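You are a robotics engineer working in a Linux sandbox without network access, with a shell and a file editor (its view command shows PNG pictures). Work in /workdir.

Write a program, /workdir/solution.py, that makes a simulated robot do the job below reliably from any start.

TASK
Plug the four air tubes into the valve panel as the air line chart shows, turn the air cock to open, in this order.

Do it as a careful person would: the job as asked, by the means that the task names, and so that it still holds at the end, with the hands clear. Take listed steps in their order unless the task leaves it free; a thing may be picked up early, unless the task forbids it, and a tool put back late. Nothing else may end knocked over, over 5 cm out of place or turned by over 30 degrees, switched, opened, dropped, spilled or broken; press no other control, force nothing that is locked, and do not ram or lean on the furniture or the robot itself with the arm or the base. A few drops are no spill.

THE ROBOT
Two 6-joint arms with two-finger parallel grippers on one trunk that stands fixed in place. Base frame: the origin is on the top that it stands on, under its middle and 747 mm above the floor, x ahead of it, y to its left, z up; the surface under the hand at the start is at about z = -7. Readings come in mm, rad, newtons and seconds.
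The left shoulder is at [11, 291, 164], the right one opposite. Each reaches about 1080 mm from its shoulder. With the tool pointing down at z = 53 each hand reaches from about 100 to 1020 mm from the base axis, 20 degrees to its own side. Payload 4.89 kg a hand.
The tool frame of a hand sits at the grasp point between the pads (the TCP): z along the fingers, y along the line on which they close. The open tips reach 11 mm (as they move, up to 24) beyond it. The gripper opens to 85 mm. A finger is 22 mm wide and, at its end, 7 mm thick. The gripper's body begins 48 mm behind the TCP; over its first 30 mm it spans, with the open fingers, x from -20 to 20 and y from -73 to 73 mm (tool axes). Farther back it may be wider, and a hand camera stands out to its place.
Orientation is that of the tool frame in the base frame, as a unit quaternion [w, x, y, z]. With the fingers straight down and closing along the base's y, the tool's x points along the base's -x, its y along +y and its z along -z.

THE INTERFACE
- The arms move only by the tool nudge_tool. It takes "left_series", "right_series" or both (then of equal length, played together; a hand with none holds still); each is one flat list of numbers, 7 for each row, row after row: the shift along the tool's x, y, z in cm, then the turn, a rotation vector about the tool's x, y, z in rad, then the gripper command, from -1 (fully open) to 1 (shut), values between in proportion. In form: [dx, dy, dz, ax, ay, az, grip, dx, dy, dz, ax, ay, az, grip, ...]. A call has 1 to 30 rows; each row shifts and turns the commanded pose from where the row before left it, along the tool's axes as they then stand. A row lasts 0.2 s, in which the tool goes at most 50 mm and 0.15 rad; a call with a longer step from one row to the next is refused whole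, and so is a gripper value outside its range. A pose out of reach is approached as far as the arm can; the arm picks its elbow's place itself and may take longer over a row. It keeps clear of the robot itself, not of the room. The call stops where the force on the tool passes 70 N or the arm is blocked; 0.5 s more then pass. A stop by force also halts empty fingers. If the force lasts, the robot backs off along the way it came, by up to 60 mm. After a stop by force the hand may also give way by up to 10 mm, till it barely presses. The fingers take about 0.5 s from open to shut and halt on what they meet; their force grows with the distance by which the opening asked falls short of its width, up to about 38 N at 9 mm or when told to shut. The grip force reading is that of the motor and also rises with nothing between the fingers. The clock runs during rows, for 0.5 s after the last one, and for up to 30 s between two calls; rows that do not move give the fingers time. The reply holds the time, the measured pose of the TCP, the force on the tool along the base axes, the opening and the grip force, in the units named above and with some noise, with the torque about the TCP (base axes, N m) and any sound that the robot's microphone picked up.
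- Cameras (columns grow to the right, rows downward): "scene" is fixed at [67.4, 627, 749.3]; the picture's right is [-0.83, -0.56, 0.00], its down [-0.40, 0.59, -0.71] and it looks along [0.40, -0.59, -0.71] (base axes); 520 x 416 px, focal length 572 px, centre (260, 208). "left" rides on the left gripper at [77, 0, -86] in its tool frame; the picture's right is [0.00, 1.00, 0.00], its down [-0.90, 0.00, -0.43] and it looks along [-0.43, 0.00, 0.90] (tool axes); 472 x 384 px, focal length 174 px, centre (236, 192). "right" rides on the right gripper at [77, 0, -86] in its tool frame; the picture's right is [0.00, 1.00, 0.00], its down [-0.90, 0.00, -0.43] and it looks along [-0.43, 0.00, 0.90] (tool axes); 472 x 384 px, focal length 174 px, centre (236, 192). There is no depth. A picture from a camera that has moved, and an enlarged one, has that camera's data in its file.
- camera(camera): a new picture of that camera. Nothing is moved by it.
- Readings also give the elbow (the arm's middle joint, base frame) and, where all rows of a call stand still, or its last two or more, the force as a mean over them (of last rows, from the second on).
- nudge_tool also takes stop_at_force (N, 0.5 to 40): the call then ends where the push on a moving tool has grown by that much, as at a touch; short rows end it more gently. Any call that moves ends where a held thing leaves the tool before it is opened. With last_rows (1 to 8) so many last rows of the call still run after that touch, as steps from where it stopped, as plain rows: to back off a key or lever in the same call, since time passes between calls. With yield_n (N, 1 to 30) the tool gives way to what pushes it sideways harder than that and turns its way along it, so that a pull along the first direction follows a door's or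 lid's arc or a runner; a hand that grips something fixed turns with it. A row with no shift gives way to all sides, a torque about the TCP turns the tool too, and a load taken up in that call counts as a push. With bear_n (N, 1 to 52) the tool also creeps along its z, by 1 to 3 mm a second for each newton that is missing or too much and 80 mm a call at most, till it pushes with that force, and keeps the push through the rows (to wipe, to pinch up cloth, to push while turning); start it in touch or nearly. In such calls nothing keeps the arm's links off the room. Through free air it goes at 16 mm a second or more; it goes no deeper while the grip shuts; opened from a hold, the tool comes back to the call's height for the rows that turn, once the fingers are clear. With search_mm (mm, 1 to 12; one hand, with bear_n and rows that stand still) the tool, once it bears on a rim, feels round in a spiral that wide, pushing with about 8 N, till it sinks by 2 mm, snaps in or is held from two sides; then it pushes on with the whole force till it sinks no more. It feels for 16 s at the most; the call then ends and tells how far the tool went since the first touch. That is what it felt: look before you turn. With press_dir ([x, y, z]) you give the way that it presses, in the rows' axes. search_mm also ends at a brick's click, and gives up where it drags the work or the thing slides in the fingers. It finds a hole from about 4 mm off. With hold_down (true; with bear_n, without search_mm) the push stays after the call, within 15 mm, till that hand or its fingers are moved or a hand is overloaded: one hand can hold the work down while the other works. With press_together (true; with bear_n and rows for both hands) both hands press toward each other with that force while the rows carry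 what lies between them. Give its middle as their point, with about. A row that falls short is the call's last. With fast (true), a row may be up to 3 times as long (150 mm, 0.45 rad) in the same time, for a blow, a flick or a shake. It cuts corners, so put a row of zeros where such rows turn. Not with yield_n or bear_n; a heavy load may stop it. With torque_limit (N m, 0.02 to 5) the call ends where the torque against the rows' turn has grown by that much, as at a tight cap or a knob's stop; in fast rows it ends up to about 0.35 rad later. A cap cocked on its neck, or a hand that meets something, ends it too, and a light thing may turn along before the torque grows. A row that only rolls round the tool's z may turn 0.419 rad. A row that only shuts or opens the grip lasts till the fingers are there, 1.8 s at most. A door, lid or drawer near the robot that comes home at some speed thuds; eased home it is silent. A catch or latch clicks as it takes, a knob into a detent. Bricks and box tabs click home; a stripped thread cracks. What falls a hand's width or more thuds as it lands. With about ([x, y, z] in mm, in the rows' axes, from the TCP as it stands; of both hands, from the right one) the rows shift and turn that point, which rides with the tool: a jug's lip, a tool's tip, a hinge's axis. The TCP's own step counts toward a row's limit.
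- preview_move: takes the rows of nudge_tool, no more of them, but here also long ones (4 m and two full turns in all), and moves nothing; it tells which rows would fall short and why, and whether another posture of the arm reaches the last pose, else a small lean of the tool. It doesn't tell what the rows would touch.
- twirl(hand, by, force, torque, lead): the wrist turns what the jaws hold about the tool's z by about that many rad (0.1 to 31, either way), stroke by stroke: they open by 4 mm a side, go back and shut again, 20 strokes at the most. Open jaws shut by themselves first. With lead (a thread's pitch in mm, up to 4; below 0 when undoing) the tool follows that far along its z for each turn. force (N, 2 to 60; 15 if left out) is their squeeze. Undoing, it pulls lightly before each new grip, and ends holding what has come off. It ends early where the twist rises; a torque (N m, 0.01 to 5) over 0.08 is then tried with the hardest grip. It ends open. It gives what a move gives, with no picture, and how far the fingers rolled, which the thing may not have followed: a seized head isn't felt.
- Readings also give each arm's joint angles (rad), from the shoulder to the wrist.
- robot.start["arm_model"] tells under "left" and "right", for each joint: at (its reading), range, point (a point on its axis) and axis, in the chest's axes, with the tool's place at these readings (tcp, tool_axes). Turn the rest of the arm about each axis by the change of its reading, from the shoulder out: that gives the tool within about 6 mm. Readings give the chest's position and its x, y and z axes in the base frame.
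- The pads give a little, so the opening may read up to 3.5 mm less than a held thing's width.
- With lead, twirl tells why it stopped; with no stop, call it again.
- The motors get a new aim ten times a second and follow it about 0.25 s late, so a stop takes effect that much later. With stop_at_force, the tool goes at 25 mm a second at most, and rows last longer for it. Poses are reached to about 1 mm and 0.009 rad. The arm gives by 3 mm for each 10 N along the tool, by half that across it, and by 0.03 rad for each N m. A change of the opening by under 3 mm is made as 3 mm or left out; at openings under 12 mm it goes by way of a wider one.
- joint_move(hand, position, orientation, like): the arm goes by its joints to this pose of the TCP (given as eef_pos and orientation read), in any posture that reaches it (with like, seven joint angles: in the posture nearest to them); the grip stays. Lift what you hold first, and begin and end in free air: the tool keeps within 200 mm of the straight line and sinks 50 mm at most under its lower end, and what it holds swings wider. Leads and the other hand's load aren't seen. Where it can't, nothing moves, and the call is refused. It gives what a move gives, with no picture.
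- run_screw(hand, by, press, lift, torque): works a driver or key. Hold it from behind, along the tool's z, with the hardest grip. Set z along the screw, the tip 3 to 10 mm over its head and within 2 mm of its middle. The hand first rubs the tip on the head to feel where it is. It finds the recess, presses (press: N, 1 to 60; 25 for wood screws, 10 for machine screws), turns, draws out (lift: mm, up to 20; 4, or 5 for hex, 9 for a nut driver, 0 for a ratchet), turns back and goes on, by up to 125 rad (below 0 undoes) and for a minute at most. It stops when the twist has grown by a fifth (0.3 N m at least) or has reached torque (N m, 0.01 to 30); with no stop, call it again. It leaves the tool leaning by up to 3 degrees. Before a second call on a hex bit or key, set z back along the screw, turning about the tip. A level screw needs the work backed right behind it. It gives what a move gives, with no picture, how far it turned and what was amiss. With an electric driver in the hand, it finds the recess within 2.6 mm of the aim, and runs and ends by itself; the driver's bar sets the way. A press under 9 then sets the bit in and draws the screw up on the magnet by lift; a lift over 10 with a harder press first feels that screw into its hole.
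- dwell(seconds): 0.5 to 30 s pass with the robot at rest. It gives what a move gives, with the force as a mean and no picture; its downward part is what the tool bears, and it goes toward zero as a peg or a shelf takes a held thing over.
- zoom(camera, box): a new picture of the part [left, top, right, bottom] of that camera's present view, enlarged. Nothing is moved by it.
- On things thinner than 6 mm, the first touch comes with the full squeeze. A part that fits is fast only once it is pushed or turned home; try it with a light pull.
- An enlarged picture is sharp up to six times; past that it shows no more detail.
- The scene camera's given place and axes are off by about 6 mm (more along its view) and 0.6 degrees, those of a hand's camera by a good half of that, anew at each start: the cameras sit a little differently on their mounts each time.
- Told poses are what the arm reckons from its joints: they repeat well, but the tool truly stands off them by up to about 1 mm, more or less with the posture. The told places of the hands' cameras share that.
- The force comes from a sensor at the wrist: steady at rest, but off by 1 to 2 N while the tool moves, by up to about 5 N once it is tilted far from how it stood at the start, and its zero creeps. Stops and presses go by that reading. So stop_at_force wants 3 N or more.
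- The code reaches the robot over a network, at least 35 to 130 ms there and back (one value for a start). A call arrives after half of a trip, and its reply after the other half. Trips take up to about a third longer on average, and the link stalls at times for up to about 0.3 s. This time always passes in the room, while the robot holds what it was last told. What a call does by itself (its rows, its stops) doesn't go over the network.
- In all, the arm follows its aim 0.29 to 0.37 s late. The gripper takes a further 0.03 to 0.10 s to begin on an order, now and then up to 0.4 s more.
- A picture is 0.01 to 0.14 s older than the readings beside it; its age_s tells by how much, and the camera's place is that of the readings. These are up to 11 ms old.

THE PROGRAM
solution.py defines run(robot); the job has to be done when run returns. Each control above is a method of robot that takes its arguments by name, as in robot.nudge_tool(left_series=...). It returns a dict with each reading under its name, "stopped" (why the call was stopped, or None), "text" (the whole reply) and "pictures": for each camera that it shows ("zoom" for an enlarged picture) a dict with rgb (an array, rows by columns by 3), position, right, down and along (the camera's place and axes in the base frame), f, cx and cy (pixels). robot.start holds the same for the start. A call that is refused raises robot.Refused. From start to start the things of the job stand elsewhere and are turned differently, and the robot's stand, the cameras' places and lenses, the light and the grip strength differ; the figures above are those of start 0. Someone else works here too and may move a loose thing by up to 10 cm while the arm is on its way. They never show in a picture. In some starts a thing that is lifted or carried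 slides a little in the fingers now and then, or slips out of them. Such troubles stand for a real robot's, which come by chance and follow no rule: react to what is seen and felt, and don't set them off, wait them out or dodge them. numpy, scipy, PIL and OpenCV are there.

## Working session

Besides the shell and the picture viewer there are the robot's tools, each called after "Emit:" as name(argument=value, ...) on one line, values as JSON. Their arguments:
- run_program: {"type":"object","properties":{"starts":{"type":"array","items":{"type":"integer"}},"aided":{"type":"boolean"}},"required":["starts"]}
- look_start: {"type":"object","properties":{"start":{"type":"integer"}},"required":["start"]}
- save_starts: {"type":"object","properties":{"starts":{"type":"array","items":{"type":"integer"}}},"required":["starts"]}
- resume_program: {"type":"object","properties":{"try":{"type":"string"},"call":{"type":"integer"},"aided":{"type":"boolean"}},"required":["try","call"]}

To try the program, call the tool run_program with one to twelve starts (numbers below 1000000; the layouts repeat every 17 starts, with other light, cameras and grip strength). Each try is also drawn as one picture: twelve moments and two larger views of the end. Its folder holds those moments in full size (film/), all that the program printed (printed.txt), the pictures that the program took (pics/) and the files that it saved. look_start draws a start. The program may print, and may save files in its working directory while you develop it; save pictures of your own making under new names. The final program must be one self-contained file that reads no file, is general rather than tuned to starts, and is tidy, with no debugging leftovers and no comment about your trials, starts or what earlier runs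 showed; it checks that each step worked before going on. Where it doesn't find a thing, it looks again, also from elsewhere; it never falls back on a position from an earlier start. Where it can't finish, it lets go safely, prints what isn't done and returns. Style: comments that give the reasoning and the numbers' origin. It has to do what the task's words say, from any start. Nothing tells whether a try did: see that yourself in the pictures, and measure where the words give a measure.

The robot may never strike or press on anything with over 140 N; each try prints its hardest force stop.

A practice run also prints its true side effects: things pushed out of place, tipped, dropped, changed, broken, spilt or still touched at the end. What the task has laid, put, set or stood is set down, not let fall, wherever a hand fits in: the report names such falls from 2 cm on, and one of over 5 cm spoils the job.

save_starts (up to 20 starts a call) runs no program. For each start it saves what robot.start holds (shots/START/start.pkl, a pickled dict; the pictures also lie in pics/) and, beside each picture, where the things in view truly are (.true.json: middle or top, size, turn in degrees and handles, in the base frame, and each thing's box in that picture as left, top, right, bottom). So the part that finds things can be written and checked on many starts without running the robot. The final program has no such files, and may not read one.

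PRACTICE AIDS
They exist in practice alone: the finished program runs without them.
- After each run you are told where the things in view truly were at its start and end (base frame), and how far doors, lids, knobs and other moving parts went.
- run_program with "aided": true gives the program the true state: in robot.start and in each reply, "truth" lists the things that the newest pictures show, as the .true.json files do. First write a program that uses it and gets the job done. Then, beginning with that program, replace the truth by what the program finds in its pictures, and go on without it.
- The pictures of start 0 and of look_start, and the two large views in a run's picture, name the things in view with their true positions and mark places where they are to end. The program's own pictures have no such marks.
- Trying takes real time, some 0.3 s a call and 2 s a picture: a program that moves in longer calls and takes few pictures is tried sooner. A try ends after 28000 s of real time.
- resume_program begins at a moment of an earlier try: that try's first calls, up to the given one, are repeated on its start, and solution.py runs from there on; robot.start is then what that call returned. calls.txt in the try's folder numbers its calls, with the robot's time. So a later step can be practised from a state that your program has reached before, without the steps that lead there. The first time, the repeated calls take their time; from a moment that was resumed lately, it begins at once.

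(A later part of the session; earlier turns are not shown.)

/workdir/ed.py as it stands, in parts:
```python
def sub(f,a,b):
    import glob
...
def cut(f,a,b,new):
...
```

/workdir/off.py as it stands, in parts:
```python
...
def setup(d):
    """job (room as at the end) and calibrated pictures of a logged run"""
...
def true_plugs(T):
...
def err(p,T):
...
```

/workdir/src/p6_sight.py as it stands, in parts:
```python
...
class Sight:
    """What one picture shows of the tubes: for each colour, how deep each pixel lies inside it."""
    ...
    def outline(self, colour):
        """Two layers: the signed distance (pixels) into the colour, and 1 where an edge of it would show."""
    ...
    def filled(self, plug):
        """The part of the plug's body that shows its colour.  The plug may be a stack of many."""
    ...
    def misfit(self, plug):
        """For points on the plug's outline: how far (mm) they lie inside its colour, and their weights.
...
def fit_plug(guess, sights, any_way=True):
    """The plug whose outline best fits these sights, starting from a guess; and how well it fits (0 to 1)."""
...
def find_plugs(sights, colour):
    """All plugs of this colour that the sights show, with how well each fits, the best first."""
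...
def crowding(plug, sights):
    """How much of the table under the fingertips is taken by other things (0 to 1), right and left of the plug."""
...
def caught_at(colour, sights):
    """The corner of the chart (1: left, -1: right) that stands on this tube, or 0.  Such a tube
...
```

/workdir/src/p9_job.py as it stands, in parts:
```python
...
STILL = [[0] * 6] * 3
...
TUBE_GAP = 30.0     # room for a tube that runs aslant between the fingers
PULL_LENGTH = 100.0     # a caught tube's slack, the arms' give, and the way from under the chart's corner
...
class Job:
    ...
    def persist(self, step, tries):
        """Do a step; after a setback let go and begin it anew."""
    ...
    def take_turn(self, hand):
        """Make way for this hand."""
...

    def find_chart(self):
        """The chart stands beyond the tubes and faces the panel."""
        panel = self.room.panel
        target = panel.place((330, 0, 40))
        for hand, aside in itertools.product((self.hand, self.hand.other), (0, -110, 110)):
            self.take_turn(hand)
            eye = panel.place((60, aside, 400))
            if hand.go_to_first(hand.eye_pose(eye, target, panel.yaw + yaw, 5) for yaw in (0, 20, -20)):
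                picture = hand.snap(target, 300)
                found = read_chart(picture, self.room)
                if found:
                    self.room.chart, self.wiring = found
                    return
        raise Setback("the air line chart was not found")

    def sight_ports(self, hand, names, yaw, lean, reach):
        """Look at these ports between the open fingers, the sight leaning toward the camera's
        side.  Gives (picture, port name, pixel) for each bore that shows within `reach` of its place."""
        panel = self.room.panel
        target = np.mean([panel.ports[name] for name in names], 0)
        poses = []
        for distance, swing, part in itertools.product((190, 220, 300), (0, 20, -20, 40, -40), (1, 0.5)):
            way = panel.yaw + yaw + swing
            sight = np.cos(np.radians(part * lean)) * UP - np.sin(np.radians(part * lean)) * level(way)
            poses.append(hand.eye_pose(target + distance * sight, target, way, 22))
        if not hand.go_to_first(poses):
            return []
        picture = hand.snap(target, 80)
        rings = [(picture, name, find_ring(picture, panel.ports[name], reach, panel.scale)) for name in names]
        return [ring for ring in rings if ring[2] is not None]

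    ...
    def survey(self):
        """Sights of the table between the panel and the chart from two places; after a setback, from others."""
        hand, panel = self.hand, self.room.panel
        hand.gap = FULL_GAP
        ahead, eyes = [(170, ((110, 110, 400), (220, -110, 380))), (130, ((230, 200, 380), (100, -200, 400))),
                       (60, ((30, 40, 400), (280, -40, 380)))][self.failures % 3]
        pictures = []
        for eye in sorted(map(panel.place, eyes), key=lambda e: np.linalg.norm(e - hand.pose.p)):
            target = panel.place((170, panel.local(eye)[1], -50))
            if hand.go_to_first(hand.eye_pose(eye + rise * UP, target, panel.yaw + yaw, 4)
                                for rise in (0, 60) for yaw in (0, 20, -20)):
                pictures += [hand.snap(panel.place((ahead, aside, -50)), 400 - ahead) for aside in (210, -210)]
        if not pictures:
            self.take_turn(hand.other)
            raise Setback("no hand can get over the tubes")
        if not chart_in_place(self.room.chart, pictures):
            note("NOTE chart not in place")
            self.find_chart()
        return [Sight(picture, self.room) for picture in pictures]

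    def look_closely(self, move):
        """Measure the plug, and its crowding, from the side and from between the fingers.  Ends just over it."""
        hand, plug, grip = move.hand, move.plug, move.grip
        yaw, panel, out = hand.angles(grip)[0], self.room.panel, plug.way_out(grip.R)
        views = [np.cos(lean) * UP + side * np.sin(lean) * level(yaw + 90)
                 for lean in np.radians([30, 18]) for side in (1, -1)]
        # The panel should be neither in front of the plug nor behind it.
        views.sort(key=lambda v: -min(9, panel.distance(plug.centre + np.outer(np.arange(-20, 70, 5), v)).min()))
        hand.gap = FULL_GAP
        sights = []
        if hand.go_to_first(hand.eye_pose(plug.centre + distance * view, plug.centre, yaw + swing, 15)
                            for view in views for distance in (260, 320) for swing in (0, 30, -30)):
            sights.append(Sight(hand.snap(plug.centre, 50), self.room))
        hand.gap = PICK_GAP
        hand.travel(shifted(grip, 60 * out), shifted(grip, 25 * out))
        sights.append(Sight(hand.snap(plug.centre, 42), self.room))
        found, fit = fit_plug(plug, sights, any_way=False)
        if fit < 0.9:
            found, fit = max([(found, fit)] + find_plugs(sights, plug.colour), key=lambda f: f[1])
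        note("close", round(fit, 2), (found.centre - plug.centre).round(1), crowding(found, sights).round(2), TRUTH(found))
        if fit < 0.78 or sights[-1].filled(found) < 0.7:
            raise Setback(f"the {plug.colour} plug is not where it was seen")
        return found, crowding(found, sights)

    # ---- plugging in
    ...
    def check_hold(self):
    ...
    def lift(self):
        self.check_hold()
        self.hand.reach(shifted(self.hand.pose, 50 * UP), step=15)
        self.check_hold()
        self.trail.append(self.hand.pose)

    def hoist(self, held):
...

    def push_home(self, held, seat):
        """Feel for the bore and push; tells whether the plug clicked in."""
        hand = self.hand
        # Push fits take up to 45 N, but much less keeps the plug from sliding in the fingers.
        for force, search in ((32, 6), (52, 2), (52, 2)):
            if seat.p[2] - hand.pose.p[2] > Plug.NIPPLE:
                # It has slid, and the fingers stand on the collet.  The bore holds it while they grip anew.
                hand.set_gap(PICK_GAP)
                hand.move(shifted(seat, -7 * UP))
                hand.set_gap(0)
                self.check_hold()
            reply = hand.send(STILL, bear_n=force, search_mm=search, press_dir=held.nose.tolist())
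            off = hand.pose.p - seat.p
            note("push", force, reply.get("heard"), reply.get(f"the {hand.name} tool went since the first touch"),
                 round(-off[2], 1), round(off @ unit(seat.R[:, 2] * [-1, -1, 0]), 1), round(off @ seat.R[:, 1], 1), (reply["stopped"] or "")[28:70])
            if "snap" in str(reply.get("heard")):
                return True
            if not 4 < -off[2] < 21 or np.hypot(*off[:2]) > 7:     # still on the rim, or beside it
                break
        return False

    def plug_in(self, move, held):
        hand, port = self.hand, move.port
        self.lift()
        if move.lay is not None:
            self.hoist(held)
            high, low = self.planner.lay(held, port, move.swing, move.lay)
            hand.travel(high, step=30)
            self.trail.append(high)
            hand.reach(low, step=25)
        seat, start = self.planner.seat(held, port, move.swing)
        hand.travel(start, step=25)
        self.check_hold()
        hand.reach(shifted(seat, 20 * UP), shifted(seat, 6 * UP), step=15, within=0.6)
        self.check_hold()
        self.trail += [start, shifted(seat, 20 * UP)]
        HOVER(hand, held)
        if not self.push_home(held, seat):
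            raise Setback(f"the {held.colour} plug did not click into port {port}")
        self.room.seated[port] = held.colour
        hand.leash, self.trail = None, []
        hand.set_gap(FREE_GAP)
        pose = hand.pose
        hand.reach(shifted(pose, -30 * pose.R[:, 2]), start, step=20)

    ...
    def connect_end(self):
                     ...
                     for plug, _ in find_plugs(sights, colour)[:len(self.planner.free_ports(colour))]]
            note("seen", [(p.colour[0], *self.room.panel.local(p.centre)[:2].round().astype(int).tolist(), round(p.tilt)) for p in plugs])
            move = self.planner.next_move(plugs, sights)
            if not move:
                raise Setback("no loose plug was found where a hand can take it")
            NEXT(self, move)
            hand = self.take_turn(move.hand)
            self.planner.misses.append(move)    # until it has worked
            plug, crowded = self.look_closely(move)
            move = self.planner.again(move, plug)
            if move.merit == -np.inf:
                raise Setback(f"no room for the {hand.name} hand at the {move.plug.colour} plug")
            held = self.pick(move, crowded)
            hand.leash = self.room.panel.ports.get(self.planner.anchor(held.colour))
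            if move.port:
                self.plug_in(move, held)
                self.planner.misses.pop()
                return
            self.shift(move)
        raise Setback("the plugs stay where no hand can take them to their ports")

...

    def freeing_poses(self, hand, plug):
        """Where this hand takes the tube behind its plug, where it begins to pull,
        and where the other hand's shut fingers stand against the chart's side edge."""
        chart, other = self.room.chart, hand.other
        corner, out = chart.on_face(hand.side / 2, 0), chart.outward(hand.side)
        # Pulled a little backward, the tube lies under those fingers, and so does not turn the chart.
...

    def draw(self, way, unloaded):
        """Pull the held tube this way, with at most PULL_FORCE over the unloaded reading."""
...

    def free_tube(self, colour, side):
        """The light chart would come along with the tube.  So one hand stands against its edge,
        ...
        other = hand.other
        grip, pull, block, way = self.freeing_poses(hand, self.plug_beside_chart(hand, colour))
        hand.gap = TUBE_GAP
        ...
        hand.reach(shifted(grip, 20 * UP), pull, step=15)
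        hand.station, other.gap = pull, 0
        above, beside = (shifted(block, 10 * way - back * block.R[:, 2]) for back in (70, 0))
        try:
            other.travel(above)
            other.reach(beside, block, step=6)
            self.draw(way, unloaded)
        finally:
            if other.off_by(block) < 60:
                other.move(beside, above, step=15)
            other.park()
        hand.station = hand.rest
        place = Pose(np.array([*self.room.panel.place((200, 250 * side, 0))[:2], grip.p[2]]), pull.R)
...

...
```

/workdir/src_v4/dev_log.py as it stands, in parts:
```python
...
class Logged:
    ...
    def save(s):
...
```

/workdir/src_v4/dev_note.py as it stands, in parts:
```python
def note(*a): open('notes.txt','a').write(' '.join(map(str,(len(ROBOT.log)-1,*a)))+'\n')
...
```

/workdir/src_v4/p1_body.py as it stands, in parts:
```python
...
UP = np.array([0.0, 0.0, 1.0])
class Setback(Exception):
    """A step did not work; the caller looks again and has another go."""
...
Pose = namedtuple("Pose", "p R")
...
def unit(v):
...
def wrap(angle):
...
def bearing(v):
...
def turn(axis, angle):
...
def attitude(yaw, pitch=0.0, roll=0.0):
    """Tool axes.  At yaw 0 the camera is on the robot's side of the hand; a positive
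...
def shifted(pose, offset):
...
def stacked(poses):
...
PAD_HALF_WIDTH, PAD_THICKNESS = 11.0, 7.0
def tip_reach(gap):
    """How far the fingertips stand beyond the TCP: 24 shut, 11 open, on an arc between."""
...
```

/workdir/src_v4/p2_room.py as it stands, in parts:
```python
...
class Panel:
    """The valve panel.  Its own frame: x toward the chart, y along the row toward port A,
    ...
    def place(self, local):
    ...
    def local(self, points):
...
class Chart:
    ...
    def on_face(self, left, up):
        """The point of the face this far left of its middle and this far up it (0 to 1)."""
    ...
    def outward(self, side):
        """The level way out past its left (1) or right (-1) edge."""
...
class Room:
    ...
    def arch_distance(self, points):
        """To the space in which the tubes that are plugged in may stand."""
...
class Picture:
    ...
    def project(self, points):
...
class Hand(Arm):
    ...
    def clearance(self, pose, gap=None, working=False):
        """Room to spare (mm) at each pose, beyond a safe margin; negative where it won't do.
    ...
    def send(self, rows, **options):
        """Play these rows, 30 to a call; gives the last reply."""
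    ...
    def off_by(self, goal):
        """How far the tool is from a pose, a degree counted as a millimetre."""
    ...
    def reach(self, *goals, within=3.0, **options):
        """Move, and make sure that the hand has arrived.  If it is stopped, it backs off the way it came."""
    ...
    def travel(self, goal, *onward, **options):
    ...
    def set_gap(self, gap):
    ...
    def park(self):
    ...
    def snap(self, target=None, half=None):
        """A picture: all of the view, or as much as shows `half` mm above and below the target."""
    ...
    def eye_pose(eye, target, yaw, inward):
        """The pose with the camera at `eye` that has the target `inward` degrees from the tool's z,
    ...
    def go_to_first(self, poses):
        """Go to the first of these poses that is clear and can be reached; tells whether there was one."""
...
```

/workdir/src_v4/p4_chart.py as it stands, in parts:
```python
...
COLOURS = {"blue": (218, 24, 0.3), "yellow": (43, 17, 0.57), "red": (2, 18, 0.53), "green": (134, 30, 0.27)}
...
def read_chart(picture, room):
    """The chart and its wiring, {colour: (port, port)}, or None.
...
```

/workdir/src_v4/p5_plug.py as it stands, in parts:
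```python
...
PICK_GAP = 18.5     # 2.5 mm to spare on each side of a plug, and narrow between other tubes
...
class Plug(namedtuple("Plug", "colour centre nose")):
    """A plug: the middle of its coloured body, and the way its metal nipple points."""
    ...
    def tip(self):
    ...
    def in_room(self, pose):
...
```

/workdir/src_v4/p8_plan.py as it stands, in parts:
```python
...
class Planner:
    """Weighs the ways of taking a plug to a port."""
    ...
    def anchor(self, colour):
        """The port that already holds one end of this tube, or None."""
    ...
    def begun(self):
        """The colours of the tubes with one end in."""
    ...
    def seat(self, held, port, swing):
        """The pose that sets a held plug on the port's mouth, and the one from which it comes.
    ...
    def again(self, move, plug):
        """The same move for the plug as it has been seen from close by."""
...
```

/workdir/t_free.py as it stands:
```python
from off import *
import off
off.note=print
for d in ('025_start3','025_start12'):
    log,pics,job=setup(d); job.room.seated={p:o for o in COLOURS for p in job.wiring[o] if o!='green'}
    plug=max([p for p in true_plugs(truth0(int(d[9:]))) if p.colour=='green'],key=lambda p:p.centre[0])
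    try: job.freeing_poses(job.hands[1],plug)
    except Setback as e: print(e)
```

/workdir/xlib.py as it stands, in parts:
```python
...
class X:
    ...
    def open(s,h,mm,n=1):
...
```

Emit:
resume_program(try="027_start13", call=281, aided=true)

```text
start 13: the program ran to its end; ended at 568 s after 48 calls; force stops 0; side effects: red tube a is still touched; blue tube is still touched; picture: runs/028_start13/film.png
truly, at the start (base frame, mm): blue air tube middle [311.0, 215.0, 0.0]; blue air plug middle [230.0, 399.0, 0.0], turned -157.0 degrees; blue air plug middle [399.0, 34.0, 1.0], turned 25.0 degrees; yellow air tube middle [315.0, 109.0, -2.0]; yellow air plug middle [306.0, 309.0, 0.0], turned -4.0 degrees; yellow air plug middle [349.0, -89.0, 0.0], turned -163.0 degrees; red air tube middle [448.0, 32.0, -2.0]; red air plug middle [430.0, 232.0, 0.0], turned -174.0 degrees; red air plug middle [469.0, -168.0, 0.0], turned 7.0 degrees; green air tube middle [504.0, 128.0, -2.0]; green air plug middle [441.0, 318.0, 0.0], turned -153.0 degrees; green air plug middle [545.0, -67.0, 0.0], turned 4.0 degrees; air cock middle [269.0, -166.0, 38.0], turned to 0.0 degrees (shut 0.0, open 90.0); air line chart middle [630.0, 207.0, 118.0], turned -82.0 degrees
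truly, at the end (base frame, mm): blue air tube middle [221.0, 109.0, 80.0]; blue air plug middle [241.0, -8.0, 52.0], turned 120.0 degrees; blue air plug middle [207.0, 151.0, 52.0], turned -1.0 degrees; yellow air tube middle [315.0, 109.0, -2.0]; yellow air plug middle [306.0, 309.0, 0.0], turned -5.0 degrees; yellow air plug middle [349.0, -89.0, 0.0], turned -163.0 degrees; red air tube middle [256.0, -6.0, 148.0]; red air plug middle [218.0, 85.0, 56.0], turned -127.0 degrees; red air plug middle [251.0, -78.0, 52.0], turned 55.0 degrees; green air tube middle [241.0, 149.0, 32.0]; green air plug middle [110.0, 15.0, 5.0], turned 129.0 degrees; green air plug middle [345.0, 305.0, 0.0], turned -7.0 degrees; air cock middle [269.0, -166.0, 38.0], turned to 0.0 degrees (shut 0.0, open 90.0); air line chart middle [630.0, 207.0, 118.0], turned -82.0 degrees
truly, parts that move: air cock turns from 0 (shut) to 90 (open) degrees: 0 at the start, 0 to 0 on the way, 0 at the end
about32 tip [ -1.    0.2 -18.3] pitch -46.5 F [-0.  0.  2.] z,tilt [6.5 0. ] snap 458.8 : it sank and bears again, or is
reset tip [-0.1  0.1  6. ] pitch -45.1 F [ 0.  1. -0.] z,tilt [25.5  0. ] pop 464.8 
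about52 tip [ -0.2  -0.1 -19.2] pitch -47.0 F [-1.  0.  2.] z,tilt [7.5 1. ] snap 471.5 : it sank and bears again, or is
reset tip [-0.   0.3  6.1] pitch -45.2 F [1. 0. 0.] z,tilt [25.5  2. ] pop 477.9 
s10 tip [-2.5  0.3 -9. ] pitch -46.7 F [ 0. -1.  1.] z,tilt [11.5  3. ] None 488.6 : it sank and bears again, or is
bear20 tip [ -2.1   0.  -12.6] pitch -47.0 F [-2.  0. 14.] z,tilt [7.5 2. ] snap 490.6 
bear30 tip [ -1.6  -0.2 -14.6] pitch -47.4 F [-1.  2. 27.] z,tilt [6.5 0. ] None 492.5 
bear40 tip [ -1.7  -0.  -17.9] pitch -47.8 F [-3.  0. 39.] z,tilt [6.5 0. ] None 494.5 
bear50 tip [ -1.7  -0.2 -17.9] pitch -48.1 F [-3.  6. 50.] z,tilt [6.5 0. ] None 496.4 
reset tip [ 0.3 -0.6  6.2] pitch -45.0 F [ 0.  1. -0.] z,tilt [28.5  1. ] pop 502.7 
s10 tip [ -1.6   0.1 -11.6] pitch -47.6 F [-0. -0.  1.] z,tilt [11.5  2. ] None 513.1 : it sank and bears again, or is
bear50 tip [ -2.2  -0.7 -17.7] pitch -49.1 F [-6.  4. 47.] z,tilt [7.5 1. ] snap 515.1 
reset tip [0.6 0.7 6.8] pitch -45.3 F [ 1.  1. -0.] z,tilt [32.5  2. ] pop 521.3 ): the held thing left the tool;
s10 tip [ -1.9   0.  -14.6] pitch -48.7 F [-1. -0.  1.] z,tilt [11.5  2. ] None 533.5 : it sank and bears again, or is
step tip [ -1.9   0.  -14.5] pitch -49.0 F [-2.  1.  9.] z,tilt [11.5  2. ] None 535.0 
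step tip [ -2.   -0.2 -15. ] pitch -49.2 F [-2.  1. 15.] z,tilt [11.5  2. ] None 536.6 
step tip [ -2.1  -0.2 -15.8] pitch -49.3 F [-3.  1. 19.] z,tilt [10.5  3. ] None 538.1 
step tip [ -2.3  -0.3 -17.5] pitch -49.2 F [-1.  2. 19.] z,tilt [9.5 2. ] None 539.7 
step tip [ -2.4  -0.2 -17.6] pitch -49.5 F [-2.  3. 29.] z,tilt [9.5 3. ] None 541.2 
step tip [ -2.6  -0.4 -17.6] pitch -49.8 F [-3.  4. 37.] z,tilt [9.5 3. ] None 542.8 
step tip [ -2.5  -0.4 -17.6] pitch -50.0 F [-5.  4. 45.] z,tilt [9.5 3. ] None 544.4 
step tip [ -2.5  -0.6 -17.5] pitch -50.3 F [-6.  5. 49.] z,tilt [9.5 3. ] None 545.9 
step tip [ -2.6  -0.6 -17.6] pitch -50.5 F [-6.  6. 56.] z,tilt [8.5 4. ] None 547.5 
reset tip [ 0.  -0.1  6.1] pitch -45.4 F [ 0.  0. -0.] z,tilt [32.5  2. ] None 555.3 
s52 tip [ -4.3  -1.5 -16.1] pitch -54.1 F [-0.  0.  3.] z,tilt [11.5  5. ] None 567.6 : it sank and bears again, or is
real time 303 cpu 1
```

```bash
cd /workdir && cat > t_close.py <<'EOF'
# t_close.py run:call ... : the close looks with the fitted and true plug
from off import *
ims=[]
for a in sys.argv[1:]:
    d,call=a.split(':'); call=int(call); log,pics,job=setup(d); P=job.room.panel
    col=[l.split()[2] for l in open(f'runs/{d}/notes.txt') if ' next ' in l and int(l.split()[0])<call][-1]
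    for p in [p for p in pics if p.call<=call][-2:]:
        T=[q for q in true_plugs(p.truth) if q.colour==col]; im=p.rgb.copy()
        for q in T: cv2.line(im,*[tuple(p.project(v).round().astype(int)) for v in (q.centre,q.tip)],(255,0,255),1)
        ims.append(cv2.resize(im,(472,384))); print(p.call,P.local(p.at).round(),[(P.local(q.centre).round(),round(q.tilt)) for q in T])
while len(ims)%4: ims.append(ims[0]*0)
cv2.imwrite('v/a.png',np.vstack([np.hstack(ims[i:i+4]) for i in range(0,len(ims),4)])[...,::-1])
EOF
python t_close.py 027_start13:64 027_start13:207 027_start13:444 027_start4:314
```

```text
61 [398. 157. 189.] [(array([264., 186., -46.]), 0), (array([ 315., -216.,  -46.]), 0)]
64 [285. 279.  82.] [(array([264., 186., -46.]), 0), (array([ 315., -216.,  -46.]), 0)]
204 [166. 389. 194.] [(array([ 40., 437., -42.]), 18), (array([ 11., 116.,  10.]), 90)]
207 [144. 468.  81.] [(array([ 43., 445., -44.]), 11), (array([ 11., 116.,  10.]), 90)]
441 [219. 228. 202.] [(array([ 92., 197., -45.]), -3), (array([ 108., -209.,  -46.]), 0)]
444 [147. 116.  97.] [(array([ 92., 197., -45.]), -3), (array([ 108., -209.,  -46.]), 0)]
311 [257. 155. 187.] [(array([187., 263., -39.]), 30), (array([ 0., 17., 10.]), 90)]
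314 [241. 246. 109.] [(array([187., 263., -39.]), 30), (array([ 0., 17., 10.]), 90)]
```

View /workdir/v/a.png

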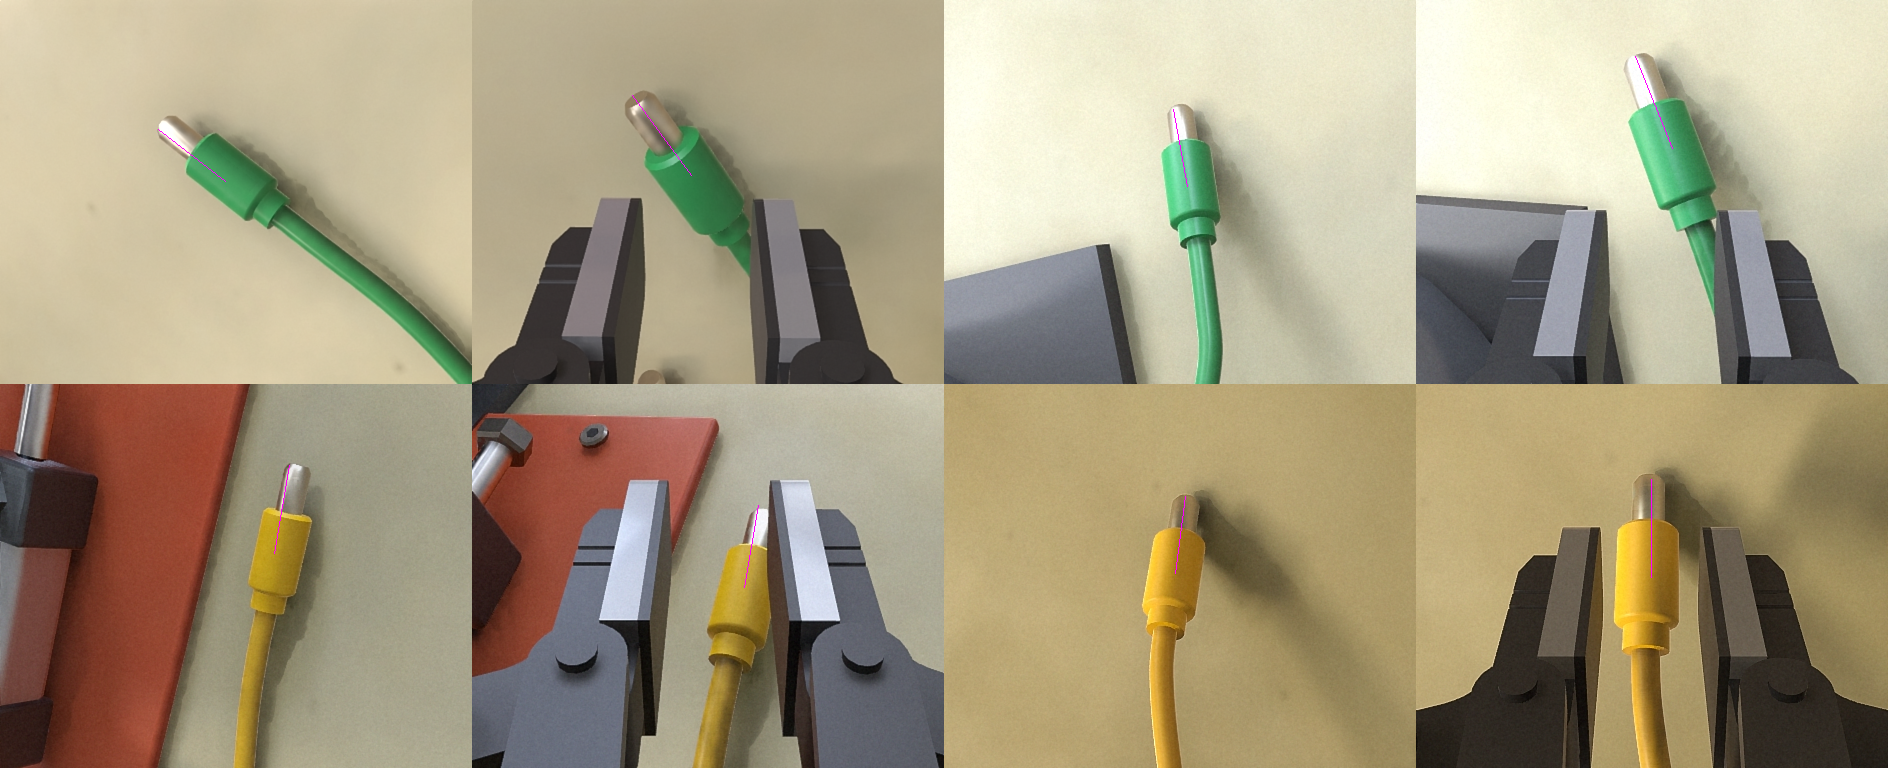

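```bash
cd /workdir && cat > t_x.py <<'EOF'
from off import *
from multiprocessing import Pool
def one(d):
    log,pics,job=setup(d); out=[]
    for l in open(d+'/notes.txt'):
        w=l.split()
        if w[1]=='next': col=w[2]
        if w[1]=='close' and 'err' in w:
            ps=[p for p in pics if p.call<=int(w[0])][-2:]; S=[Sight(p,job.room) for p in ps]; F=find_plugs(S,col)
            T=[q for q in true_plugs(ps[-1].truth) if q.colour==col]
            old=(float(w[2]),float(w[w.index('err')+1]),float(w[-1]))
            if F:
                p,f=F[0]; q=min(T,key=lambda q:np.linalg.norm(q.centre-p.centre)); new=(round(f,2),round(np.linalg.norm(q.centre-p.centre),1),round(np.degrees(np.arccos(q.nose@p.nose))))
            else: new=(0,99,99)
            base=np.degrees(np.arccos(unit(ps[0].at-T[0].centre)@unit(ps[1].at-T[0].centre))) if not F else np.degrees(np.arccos(unit(ps[0].at-p.centre)@unit(ps[1].at-p.centre)))
            out.append((d[5:],w[0],col,old,new,round(base)))
    return out
R=sum(Pool(2).map(one,sorted(glob.glob('runs/02[47]_*'))),[])
for r in R:
    if max(r[3][1],r[4][1])>2.6 or max(r[3][2],r[4][2])>8: print(*r[:3],r[3],np.array(r[4]),r[5])
A=np.array([r[3]+r[4] for r in R]); print(len(A),np.median(A,0),np.percentile(A,90,0))
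EOF
python t_x.py
```

```text
027_start10 153 blue (0.93, 1.6, 2.0) [ 0.9  1.  18. ] 36
027_start12 68 red (0.99, 2.7, 1.0) [0.99 2.7  1.  ] 32
027_start13 64 green (0.93, 2.5, 22.0) [ 0.89  3.8  28.  ] 47
027_start13 207 green (0.89, 7.4, 65.0) [ 0.89  7.4  65.  ] 24
027_start13 372 green (0.99, 1.6, 12.0) [0.98 1.9  8.  ] 18
027_start2 270 green (0.96, 1.3, 11.0) [ 0.96  1.2  11.  ] 30
027_start3 99 red (0.9, 2.1, 1.0) [0.9 3.  1. ] 32
027_start4 275 yellow (0.95, 2.4, 3.0) [ 0.94  1.4  40.  ] 20
027_start4 314 yellow (0.95, 3.7, 6.0) [0.95 3.8  6.  ] 18
027_start7 66 blue (1.0, 2.7, 0.0) [1.  2.7 0. ] 30
149 [0.98 1.5  2.   0.98 1.5  2.  ] [1.  2.2 4.  1.  2.2 4. ]
```

```bash
cd /workdir && cat > t_x.py <<'EOF'
from off import *
ims=[]
for d,call,col in (('027_start13',64,'green'),('027_start4',275,'yellow'),('027_start10',153,'blue'),('027_start2',270,'green')):
    log,pics,job=setup(d); ps=[p for p in pics if p.call<=call][-2:]; S=[Sight(p,job.room) for p in ps]; p,f=find_plugs(S,col)[0]
    q=min([q for q in true_plugs(ps[-1].truth) if q.colour==col],key=lambda q:np.linalg.norm(q.centre-p.centre)); r,g=fit_plug(q,S,False)
    print(d,'global',round(f,2),err(p,[q]),'| from truth',round(g,2),err(r,[q]), job.room.panel.scale)
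    for s in S:
        im=s.picture.rgb.copy(); m=s.outline(col); e=np.abs(m[...,0])<.6; im[e]=(255,255,255); im[e&(m[...,1]<.5)]=(0,0,0)
        for pl,c in ((p,(255,0,0)),(r,(0,0,255))):
            view=pl.centre-s.picture.at; ac=unit(np.cross(pl.nose,view)); b=np.cross(ac,pl.nose)*-np.sign(view@pl.nose); al,asd,out=Plug.OUTLINE.T[...,None]
            for uv,w in zip(s.picture.project(pl.centre+al*pl.nose+asd*ac+out*b),s.misfit(pl)[1]):
                if w>.5: cv2.circle(im,tuple(uv.round().astype(int)),2,c,-1)
        ims.append(cv2.resize(im,(472,384)))
cv2.imwrite('v/a.png',np.vstack([np.hstack(ims[i:i+4]) for i in range(0,len(ims),4)])[...,::-1])
EOF
python t_x.py
```

```text
027_start13 global 0.89  -1.8  -2.5   2.3 yaw   13 tilt   25/ -0 | from truth 0.92  -1.2  -1.6   1.1 yaw    9 tilt   16/ -0 0.966873419258758
027_start4 global 0.94  -0.5  -0.7   1.2 yaw  -24 tilt   -1/ 33 | from truth 0.95   0.9   1.5  -1.8 yaw    3 tilt   34/ 33 1.0037154617134532
027_start10 global 0.9  -0.8   0.6   0.6 yaw   15 tilt   45/ 32 | from truth 0.93  -0.0   1.3  -0.7 yaw    2 tilt   32/ 32 0.9533684195026505
027_start2 global 0.96  -1.1   0.2  -0.3 yaw    7 tilt   23/ 15 | from truth 0.97  -1.1   0.0   0.1 yaw    3 tilt   16/ 15 0.9747387012722442
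```

View /workdir/v/a.png

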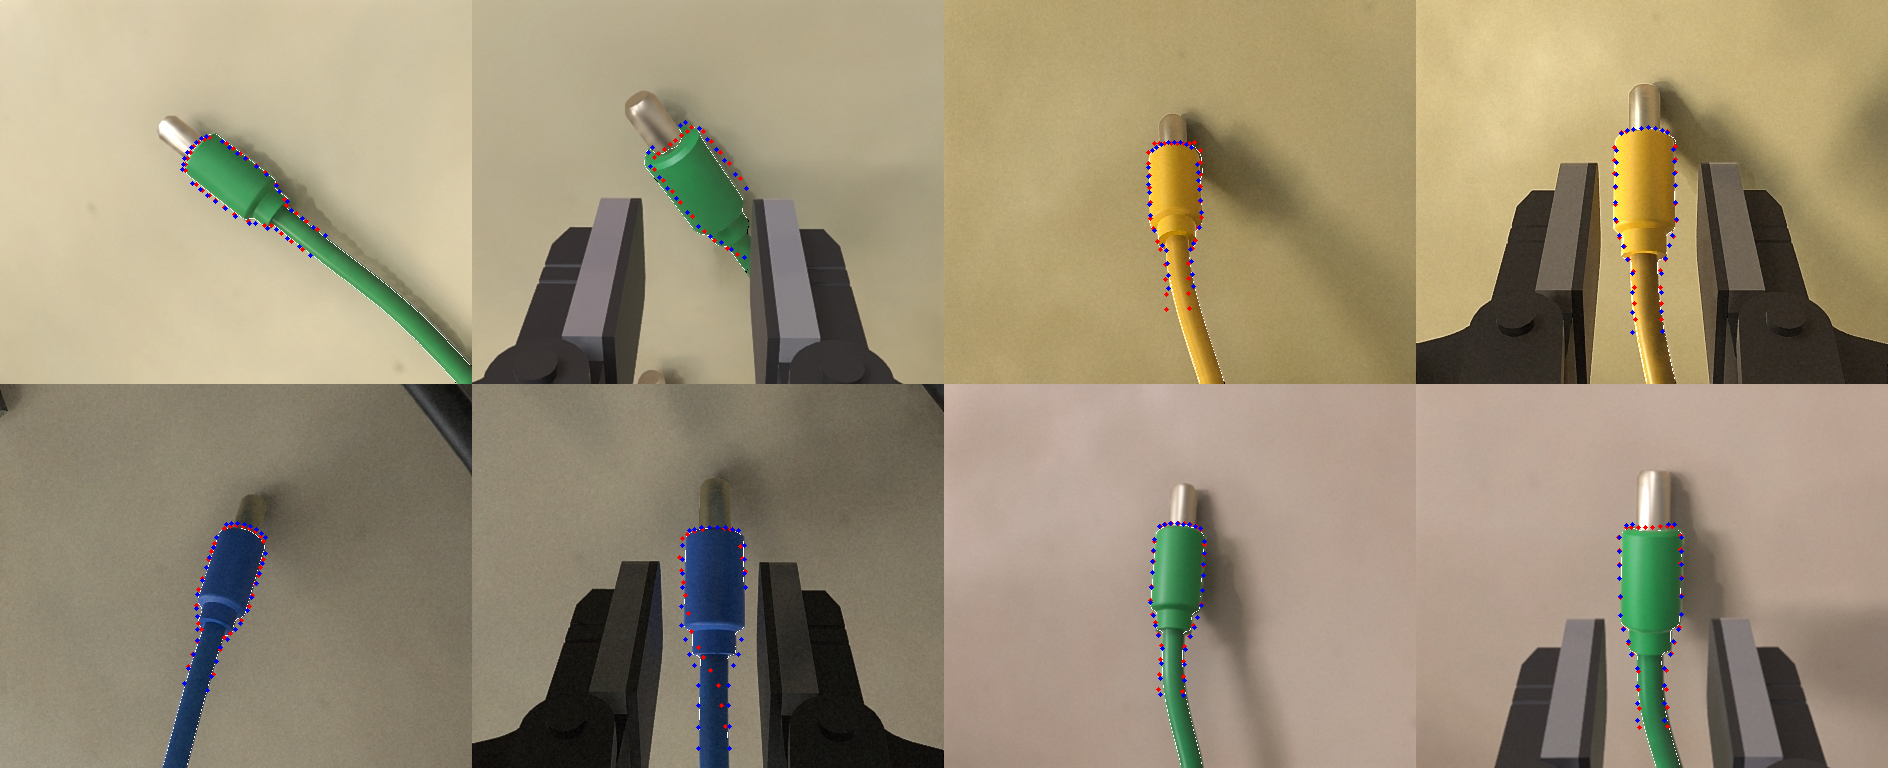

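```bash
cd /workdir && cat > e7.py <<'EOF'
from ed import *
cut('p9','    def push_home','    def plug_in','''    def push_home(self, held, seat):
        """Feel for the bore and push; tells whether the plug clicked in.  The hand gives
        way about the plug's tip, for about its own TCP the push would cock the plug."""
        hand = self.hand
        # Push fits take up to 45 N, but much less keeps the plug from sliding in the fingers.
        for attempt, push in enumerate((dict(bear_n=32, search_mm=6), dict(bear_n=50), dict(bear_n=52))):
            if attempt == 2 or seat.p[2] - hand.pose.p[2] > Plug.NIPPLE:
                # It has slid or turned in the fingers.  The bore holds it while they grip anew.
                hand.set_gap(PICK_GAP)
                hand.move(shifted(seat, -7 * UP))
                hand.set_gap(0)
                self.check_hold()
            reply = hand.send(STILL * (1 + attempt), press_dir=held.nose.tolist(), about=held.tip.tolist(), **push)
            off = held.in_room(hand.pose).tip - held.in_room(seat).tip
            note("push", push["bear_n"], reply.get("heard"), reply.get(f"the {hand.name} tool went since the first touch"),
                 round(-off[2], 1), round(off @ unit(seat.R[:, 2] * [-1, -1, 0]), 1), round(off @ seat.R[:, 1], 1), round(hand.off_by(Pose(hand.pose.p, seat.R))), (reply["stopped"] or "")[28:50])
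            if "snap" in str(reply.get("heard")):
                return True
            if not 4 < -off[2] < 24 or np.hypot(*off[:2]) > 8:     # still on the rim, or beside it
                break
        return False

''')
sub('p9','''        if not self.push_home(held, seat):
''','''        if not self.push_home(held, seat):
            hand.move(Pose(np.array([*hand.pose.p[:2], seat.p[2] + 20]), hand.pose.R), step=4)
''')
cut('p9','    def find_chart','    def sight_ports','''    def sight_chart(self, hand):
        """Read the chart and note where it stands: beyond the tubes, facing the panel.  Tells whether it was found."""
        panel = self.room.panel
        target = panel.place((330, 0, 40))
        for aside in (0, 110, -110):
            eye = panel.place((60, aside, 400))
            if hand.go_to_first(hand.eye_pose(eye, target, panel.yaw + yaw, 5) for yaw in (0, 20, -20)):
                found = read_chart(hand.snap(target, 300), self.room)
                if found:
                    self.room.chart, self.wiring = found
                    return True
        return False

    def find_chart(self):
        if not any(self.sight_chart(self.take_turn(hand)) for hand in (self.hand, self.hand.other)):
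            raise Setback("the air line chart was not found")

''')
sub('p9','''        pictures = []
        for eye in sorted(map(panel.place, eyes), key=lambda e: np.linalg.norm(e - hand.pose.p)):
''','''        # A tube that is plugged into a cylinder has its free end farther to that side.
        off = sum(0.7 * Panel.PORTS[self.planner.anchor(colour)][1] for colour in self.planner.begun()[:1])
        pictures = []
        for eye in sorted(panel.place(np.add(eyes, (0, off, 0))), key=lambda e: np.linalg.norm(e - hand.pose.p)):
''')
sub('p9','panel.place((ahead, aside, -50)), 400 - ahead)','panel.place((ahead, off + aside, -50)), 400 - ahead)')
sub('p9','''        if fit < 0.78 or sights[-1].filled(found) < 0.7:
            raise Setback(f"the {plug.colour} plug is not where it was seen")
        return found, crowding(found, sights)
''','''        if fit < 0.78 or sights[-1].filled(found) < (0.3 if first else 0.7):
            raise Setback(f"the {plug.colour} plug is not where it was seen")
        move = self.planner.again(move, found)
        if move.merit == -np.inf:
            raise Setback(f"no room for the {hand.name} hand at the {plug.colour} plug")
        if first and (found.nose @ plug.nose < np.cos(np.radians(20)) or sights[-1].filled(found) < 0.7):
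            return self.look_closely(move, first=False)     # these views did not suit the way it lies
        return move, crowding(found, sights)
''')
sub('p9','''    def look_closely(self, move):
        """Measure the plug, and its crowding, from the side and from between the fingers.  Ends just over it."""''','''    def look_closely(self, move, first=True):
        """Measure the plug from the side and from between the fingers, ending just over it.
        Gives the move fitted to that, and the plug's crowding."""''')
sub('p9','''            plug, crowded = self.look_closely(move)
            move = self.planner.again(move, plug)
            if move.merit == -np.inf:
                raise Setback(f"no room for the {hand.name} hand at the {move.plug.colour} plug")
''','''            move, crowded = self.look_closely(move)
''')
sub('p9','''        self.check_hold()
        self.hand.reach(shifted(self.hand.pose, 50 * UP), step=15)
        self.check_hold()
        self.trail.append(self.hand.pose)
''','''        """Raise the held plug.  Arches may lean out over a hand near the panel, so it draws away as it rises."""
        hand, panel = self.hand, self.room.panel
        self.check_hold()
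        above = shifted(hand.pose, 50 * UP)
        away = shifted(above, np.clip(170 - panel.local(above.p)[0], 0, 60) * panel.axes[:, 0])
        if self.room.arch_distance(above.p) < 150 and hand.clearance(away, working=True) > 0:
            hand.reach(shifted(hand.pose, 15 * UP), away, step=15)
        else:
            hand.reach(above, step=15)
        self.check_hold()
        self.trail.append(above)
''')
cut('p9','    def freeing_poses','    def draw','''    def blocking(self, side, R):
        """The pose in which shut fingers with these axes stand against the chart's side edge:
        as low as lets a tube pass beneath them, their tips 22 mm past its face."""
        chart = self.room.chart
        half = np.abs(chart.outward(side) @ R[:, :2]) @ (PAD_HALF_WIDTH, PAD_THICKNESS)
        return Pose(chart.on_face(side / 2, 0.125) + (half + 1) * chart.outward(side) - (tip_reach(0) - 22) * R[:, 2], R)

    def freeing_poses(self, hand, plug):
        """Where this hand takes the tube behind its plug, where it begins to
        pull, the axes with which the other hand blocks the chart, and the way to pull."""
        chart, other = self.room.chart, hand.other
        corner = chart.on_face(hand.side / 2, 0)
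        # Pulled a little backward, the tube lies under the blocking fingers, and so does not turn the chart.
        way = unit(chart.outward(hand.side) + 0.2 * chart.axes[:, 0])
        at = np.array([*(plug.centre - 30 * plug.nose)[:2], self.room.table + 1 + tip_reach(0)])
        # Turned part of the way already, the hand's knuckles pass the chart's edge.
        yaw = bearing(plug.nose) + np.clip(wrap(bearing(way) - bearing(plug.nose)), -30, 30)
        grip, options = Pose(at, attitude(yaw + 180)), []
        for slack, lean, aside, spin in itertools.product((16, 8, 0), (38, 45, 30), (20, 30, 40), (0, 180, 90, -90)):
            # High enough to pass over the air hose.
            pull = Pose(corner + (np.hypot(*(at - corner)[:2]) - slack) * way + (tip_reach(0) + 20) * UP,
                        attitude(bearing(way) + 180))
            block = self.blocking(hand.side, attitude(chart.yaw + hand.side * aside, -lean) @ turn(UP, spin))
            hand.station, other.station = pull, block
            spare = min(hand.clearance(stacked([pull, shifted(pull, PULL_LENGTH * way)]), 0, True).min(),
                        other.clearance(shifted(block, 15 * way - 40 * block.R[:, 2]), 0, True))
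            hand.station, other.station = hand.rest, other.rest
            options.append((min(spare, 2), pull, block.R))
        spare, pull, R = max(options, key=lambda option: option[0])
        note("NOTE freeing", [i for i, o in enumerate(options) if o[0] >= 2][:5], round(spare), hand.clearance(grip, TUBE_GAP, True).round())
        if spare <= 0 or hand.clearance(shifted(grip, 5 * way), TUBE_GAP, True) <= 0:
            raise Setback(f"no room to draw the {plug.colour} tube from under the chart")
        return grip, pull, R, way

''')
sub('p9','grip, pull, block, way = self.freeing_poses','grip, pull, R, way = self.freeing_poses')
sub('p9','''        hand.station, other.gap = pull, 0
        above, beside = (shifted(block, 10 * way - back * block.R[:, 2]) for back in (70, 0))
        try:
            other.travel(above)
            other.reach(beside, block, step=6)
            self.draw(way, unloaded)
        finally:
            if other.off_by(block) < 60:
                other.move(beside, above, step=15)
            other.park()
''','''        hand.station, retreat = pull, []
        try:
            self.sight_chart(other)     # the tube may have moved it
            other.gap, block = 0, self.blocking(side, R)
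            beside, above = (shifted(block, 10 * way - back * R[:, 2]) for back in (0, 75))
            other.travel(above)
            retreat = [beside, above]
            other.reach(beside, block, step=6, within=6)
            self.draw(way, unloaded)
        finally:
            for pose in retreat:
                other.move(pose, step=15)
            other.park()
''')
EOF
python e7.py && python t_free.py; cat > src/x_free.py <<'EOF'
def run(robot):
    global ROBOT
    robot=ROBOT=Logged(robot); job=Job(robot)
    try:
        for step in (job.rise, job.find_panel, job.find_chart, job.measure_ports, job.find_chart): job.persist(step, 2)
        job.planner=Planner(job.room,job.hands,job.wiring)
        job.room.seated={p:o for o in COLOURS for p in job.wiring[o] if o!='green'}
        s=job.survey(); print({c:caught_at(c,s) for c in COLOURS})
        job.free_tube('green',-1)
        s=job.survey(); print({c:caught_at(c,s) for c in COLOURS})
    finally: ROBOT.save()
EOF
./build.sh src/dev_log.py src/dev_note.py src/x_free.py
```

```text
NOTE freeing [2, 4, 6, 8, 10] 2 3.0
NOTE freeing [44, 56, 76, 80, 86] 2 25.0
```

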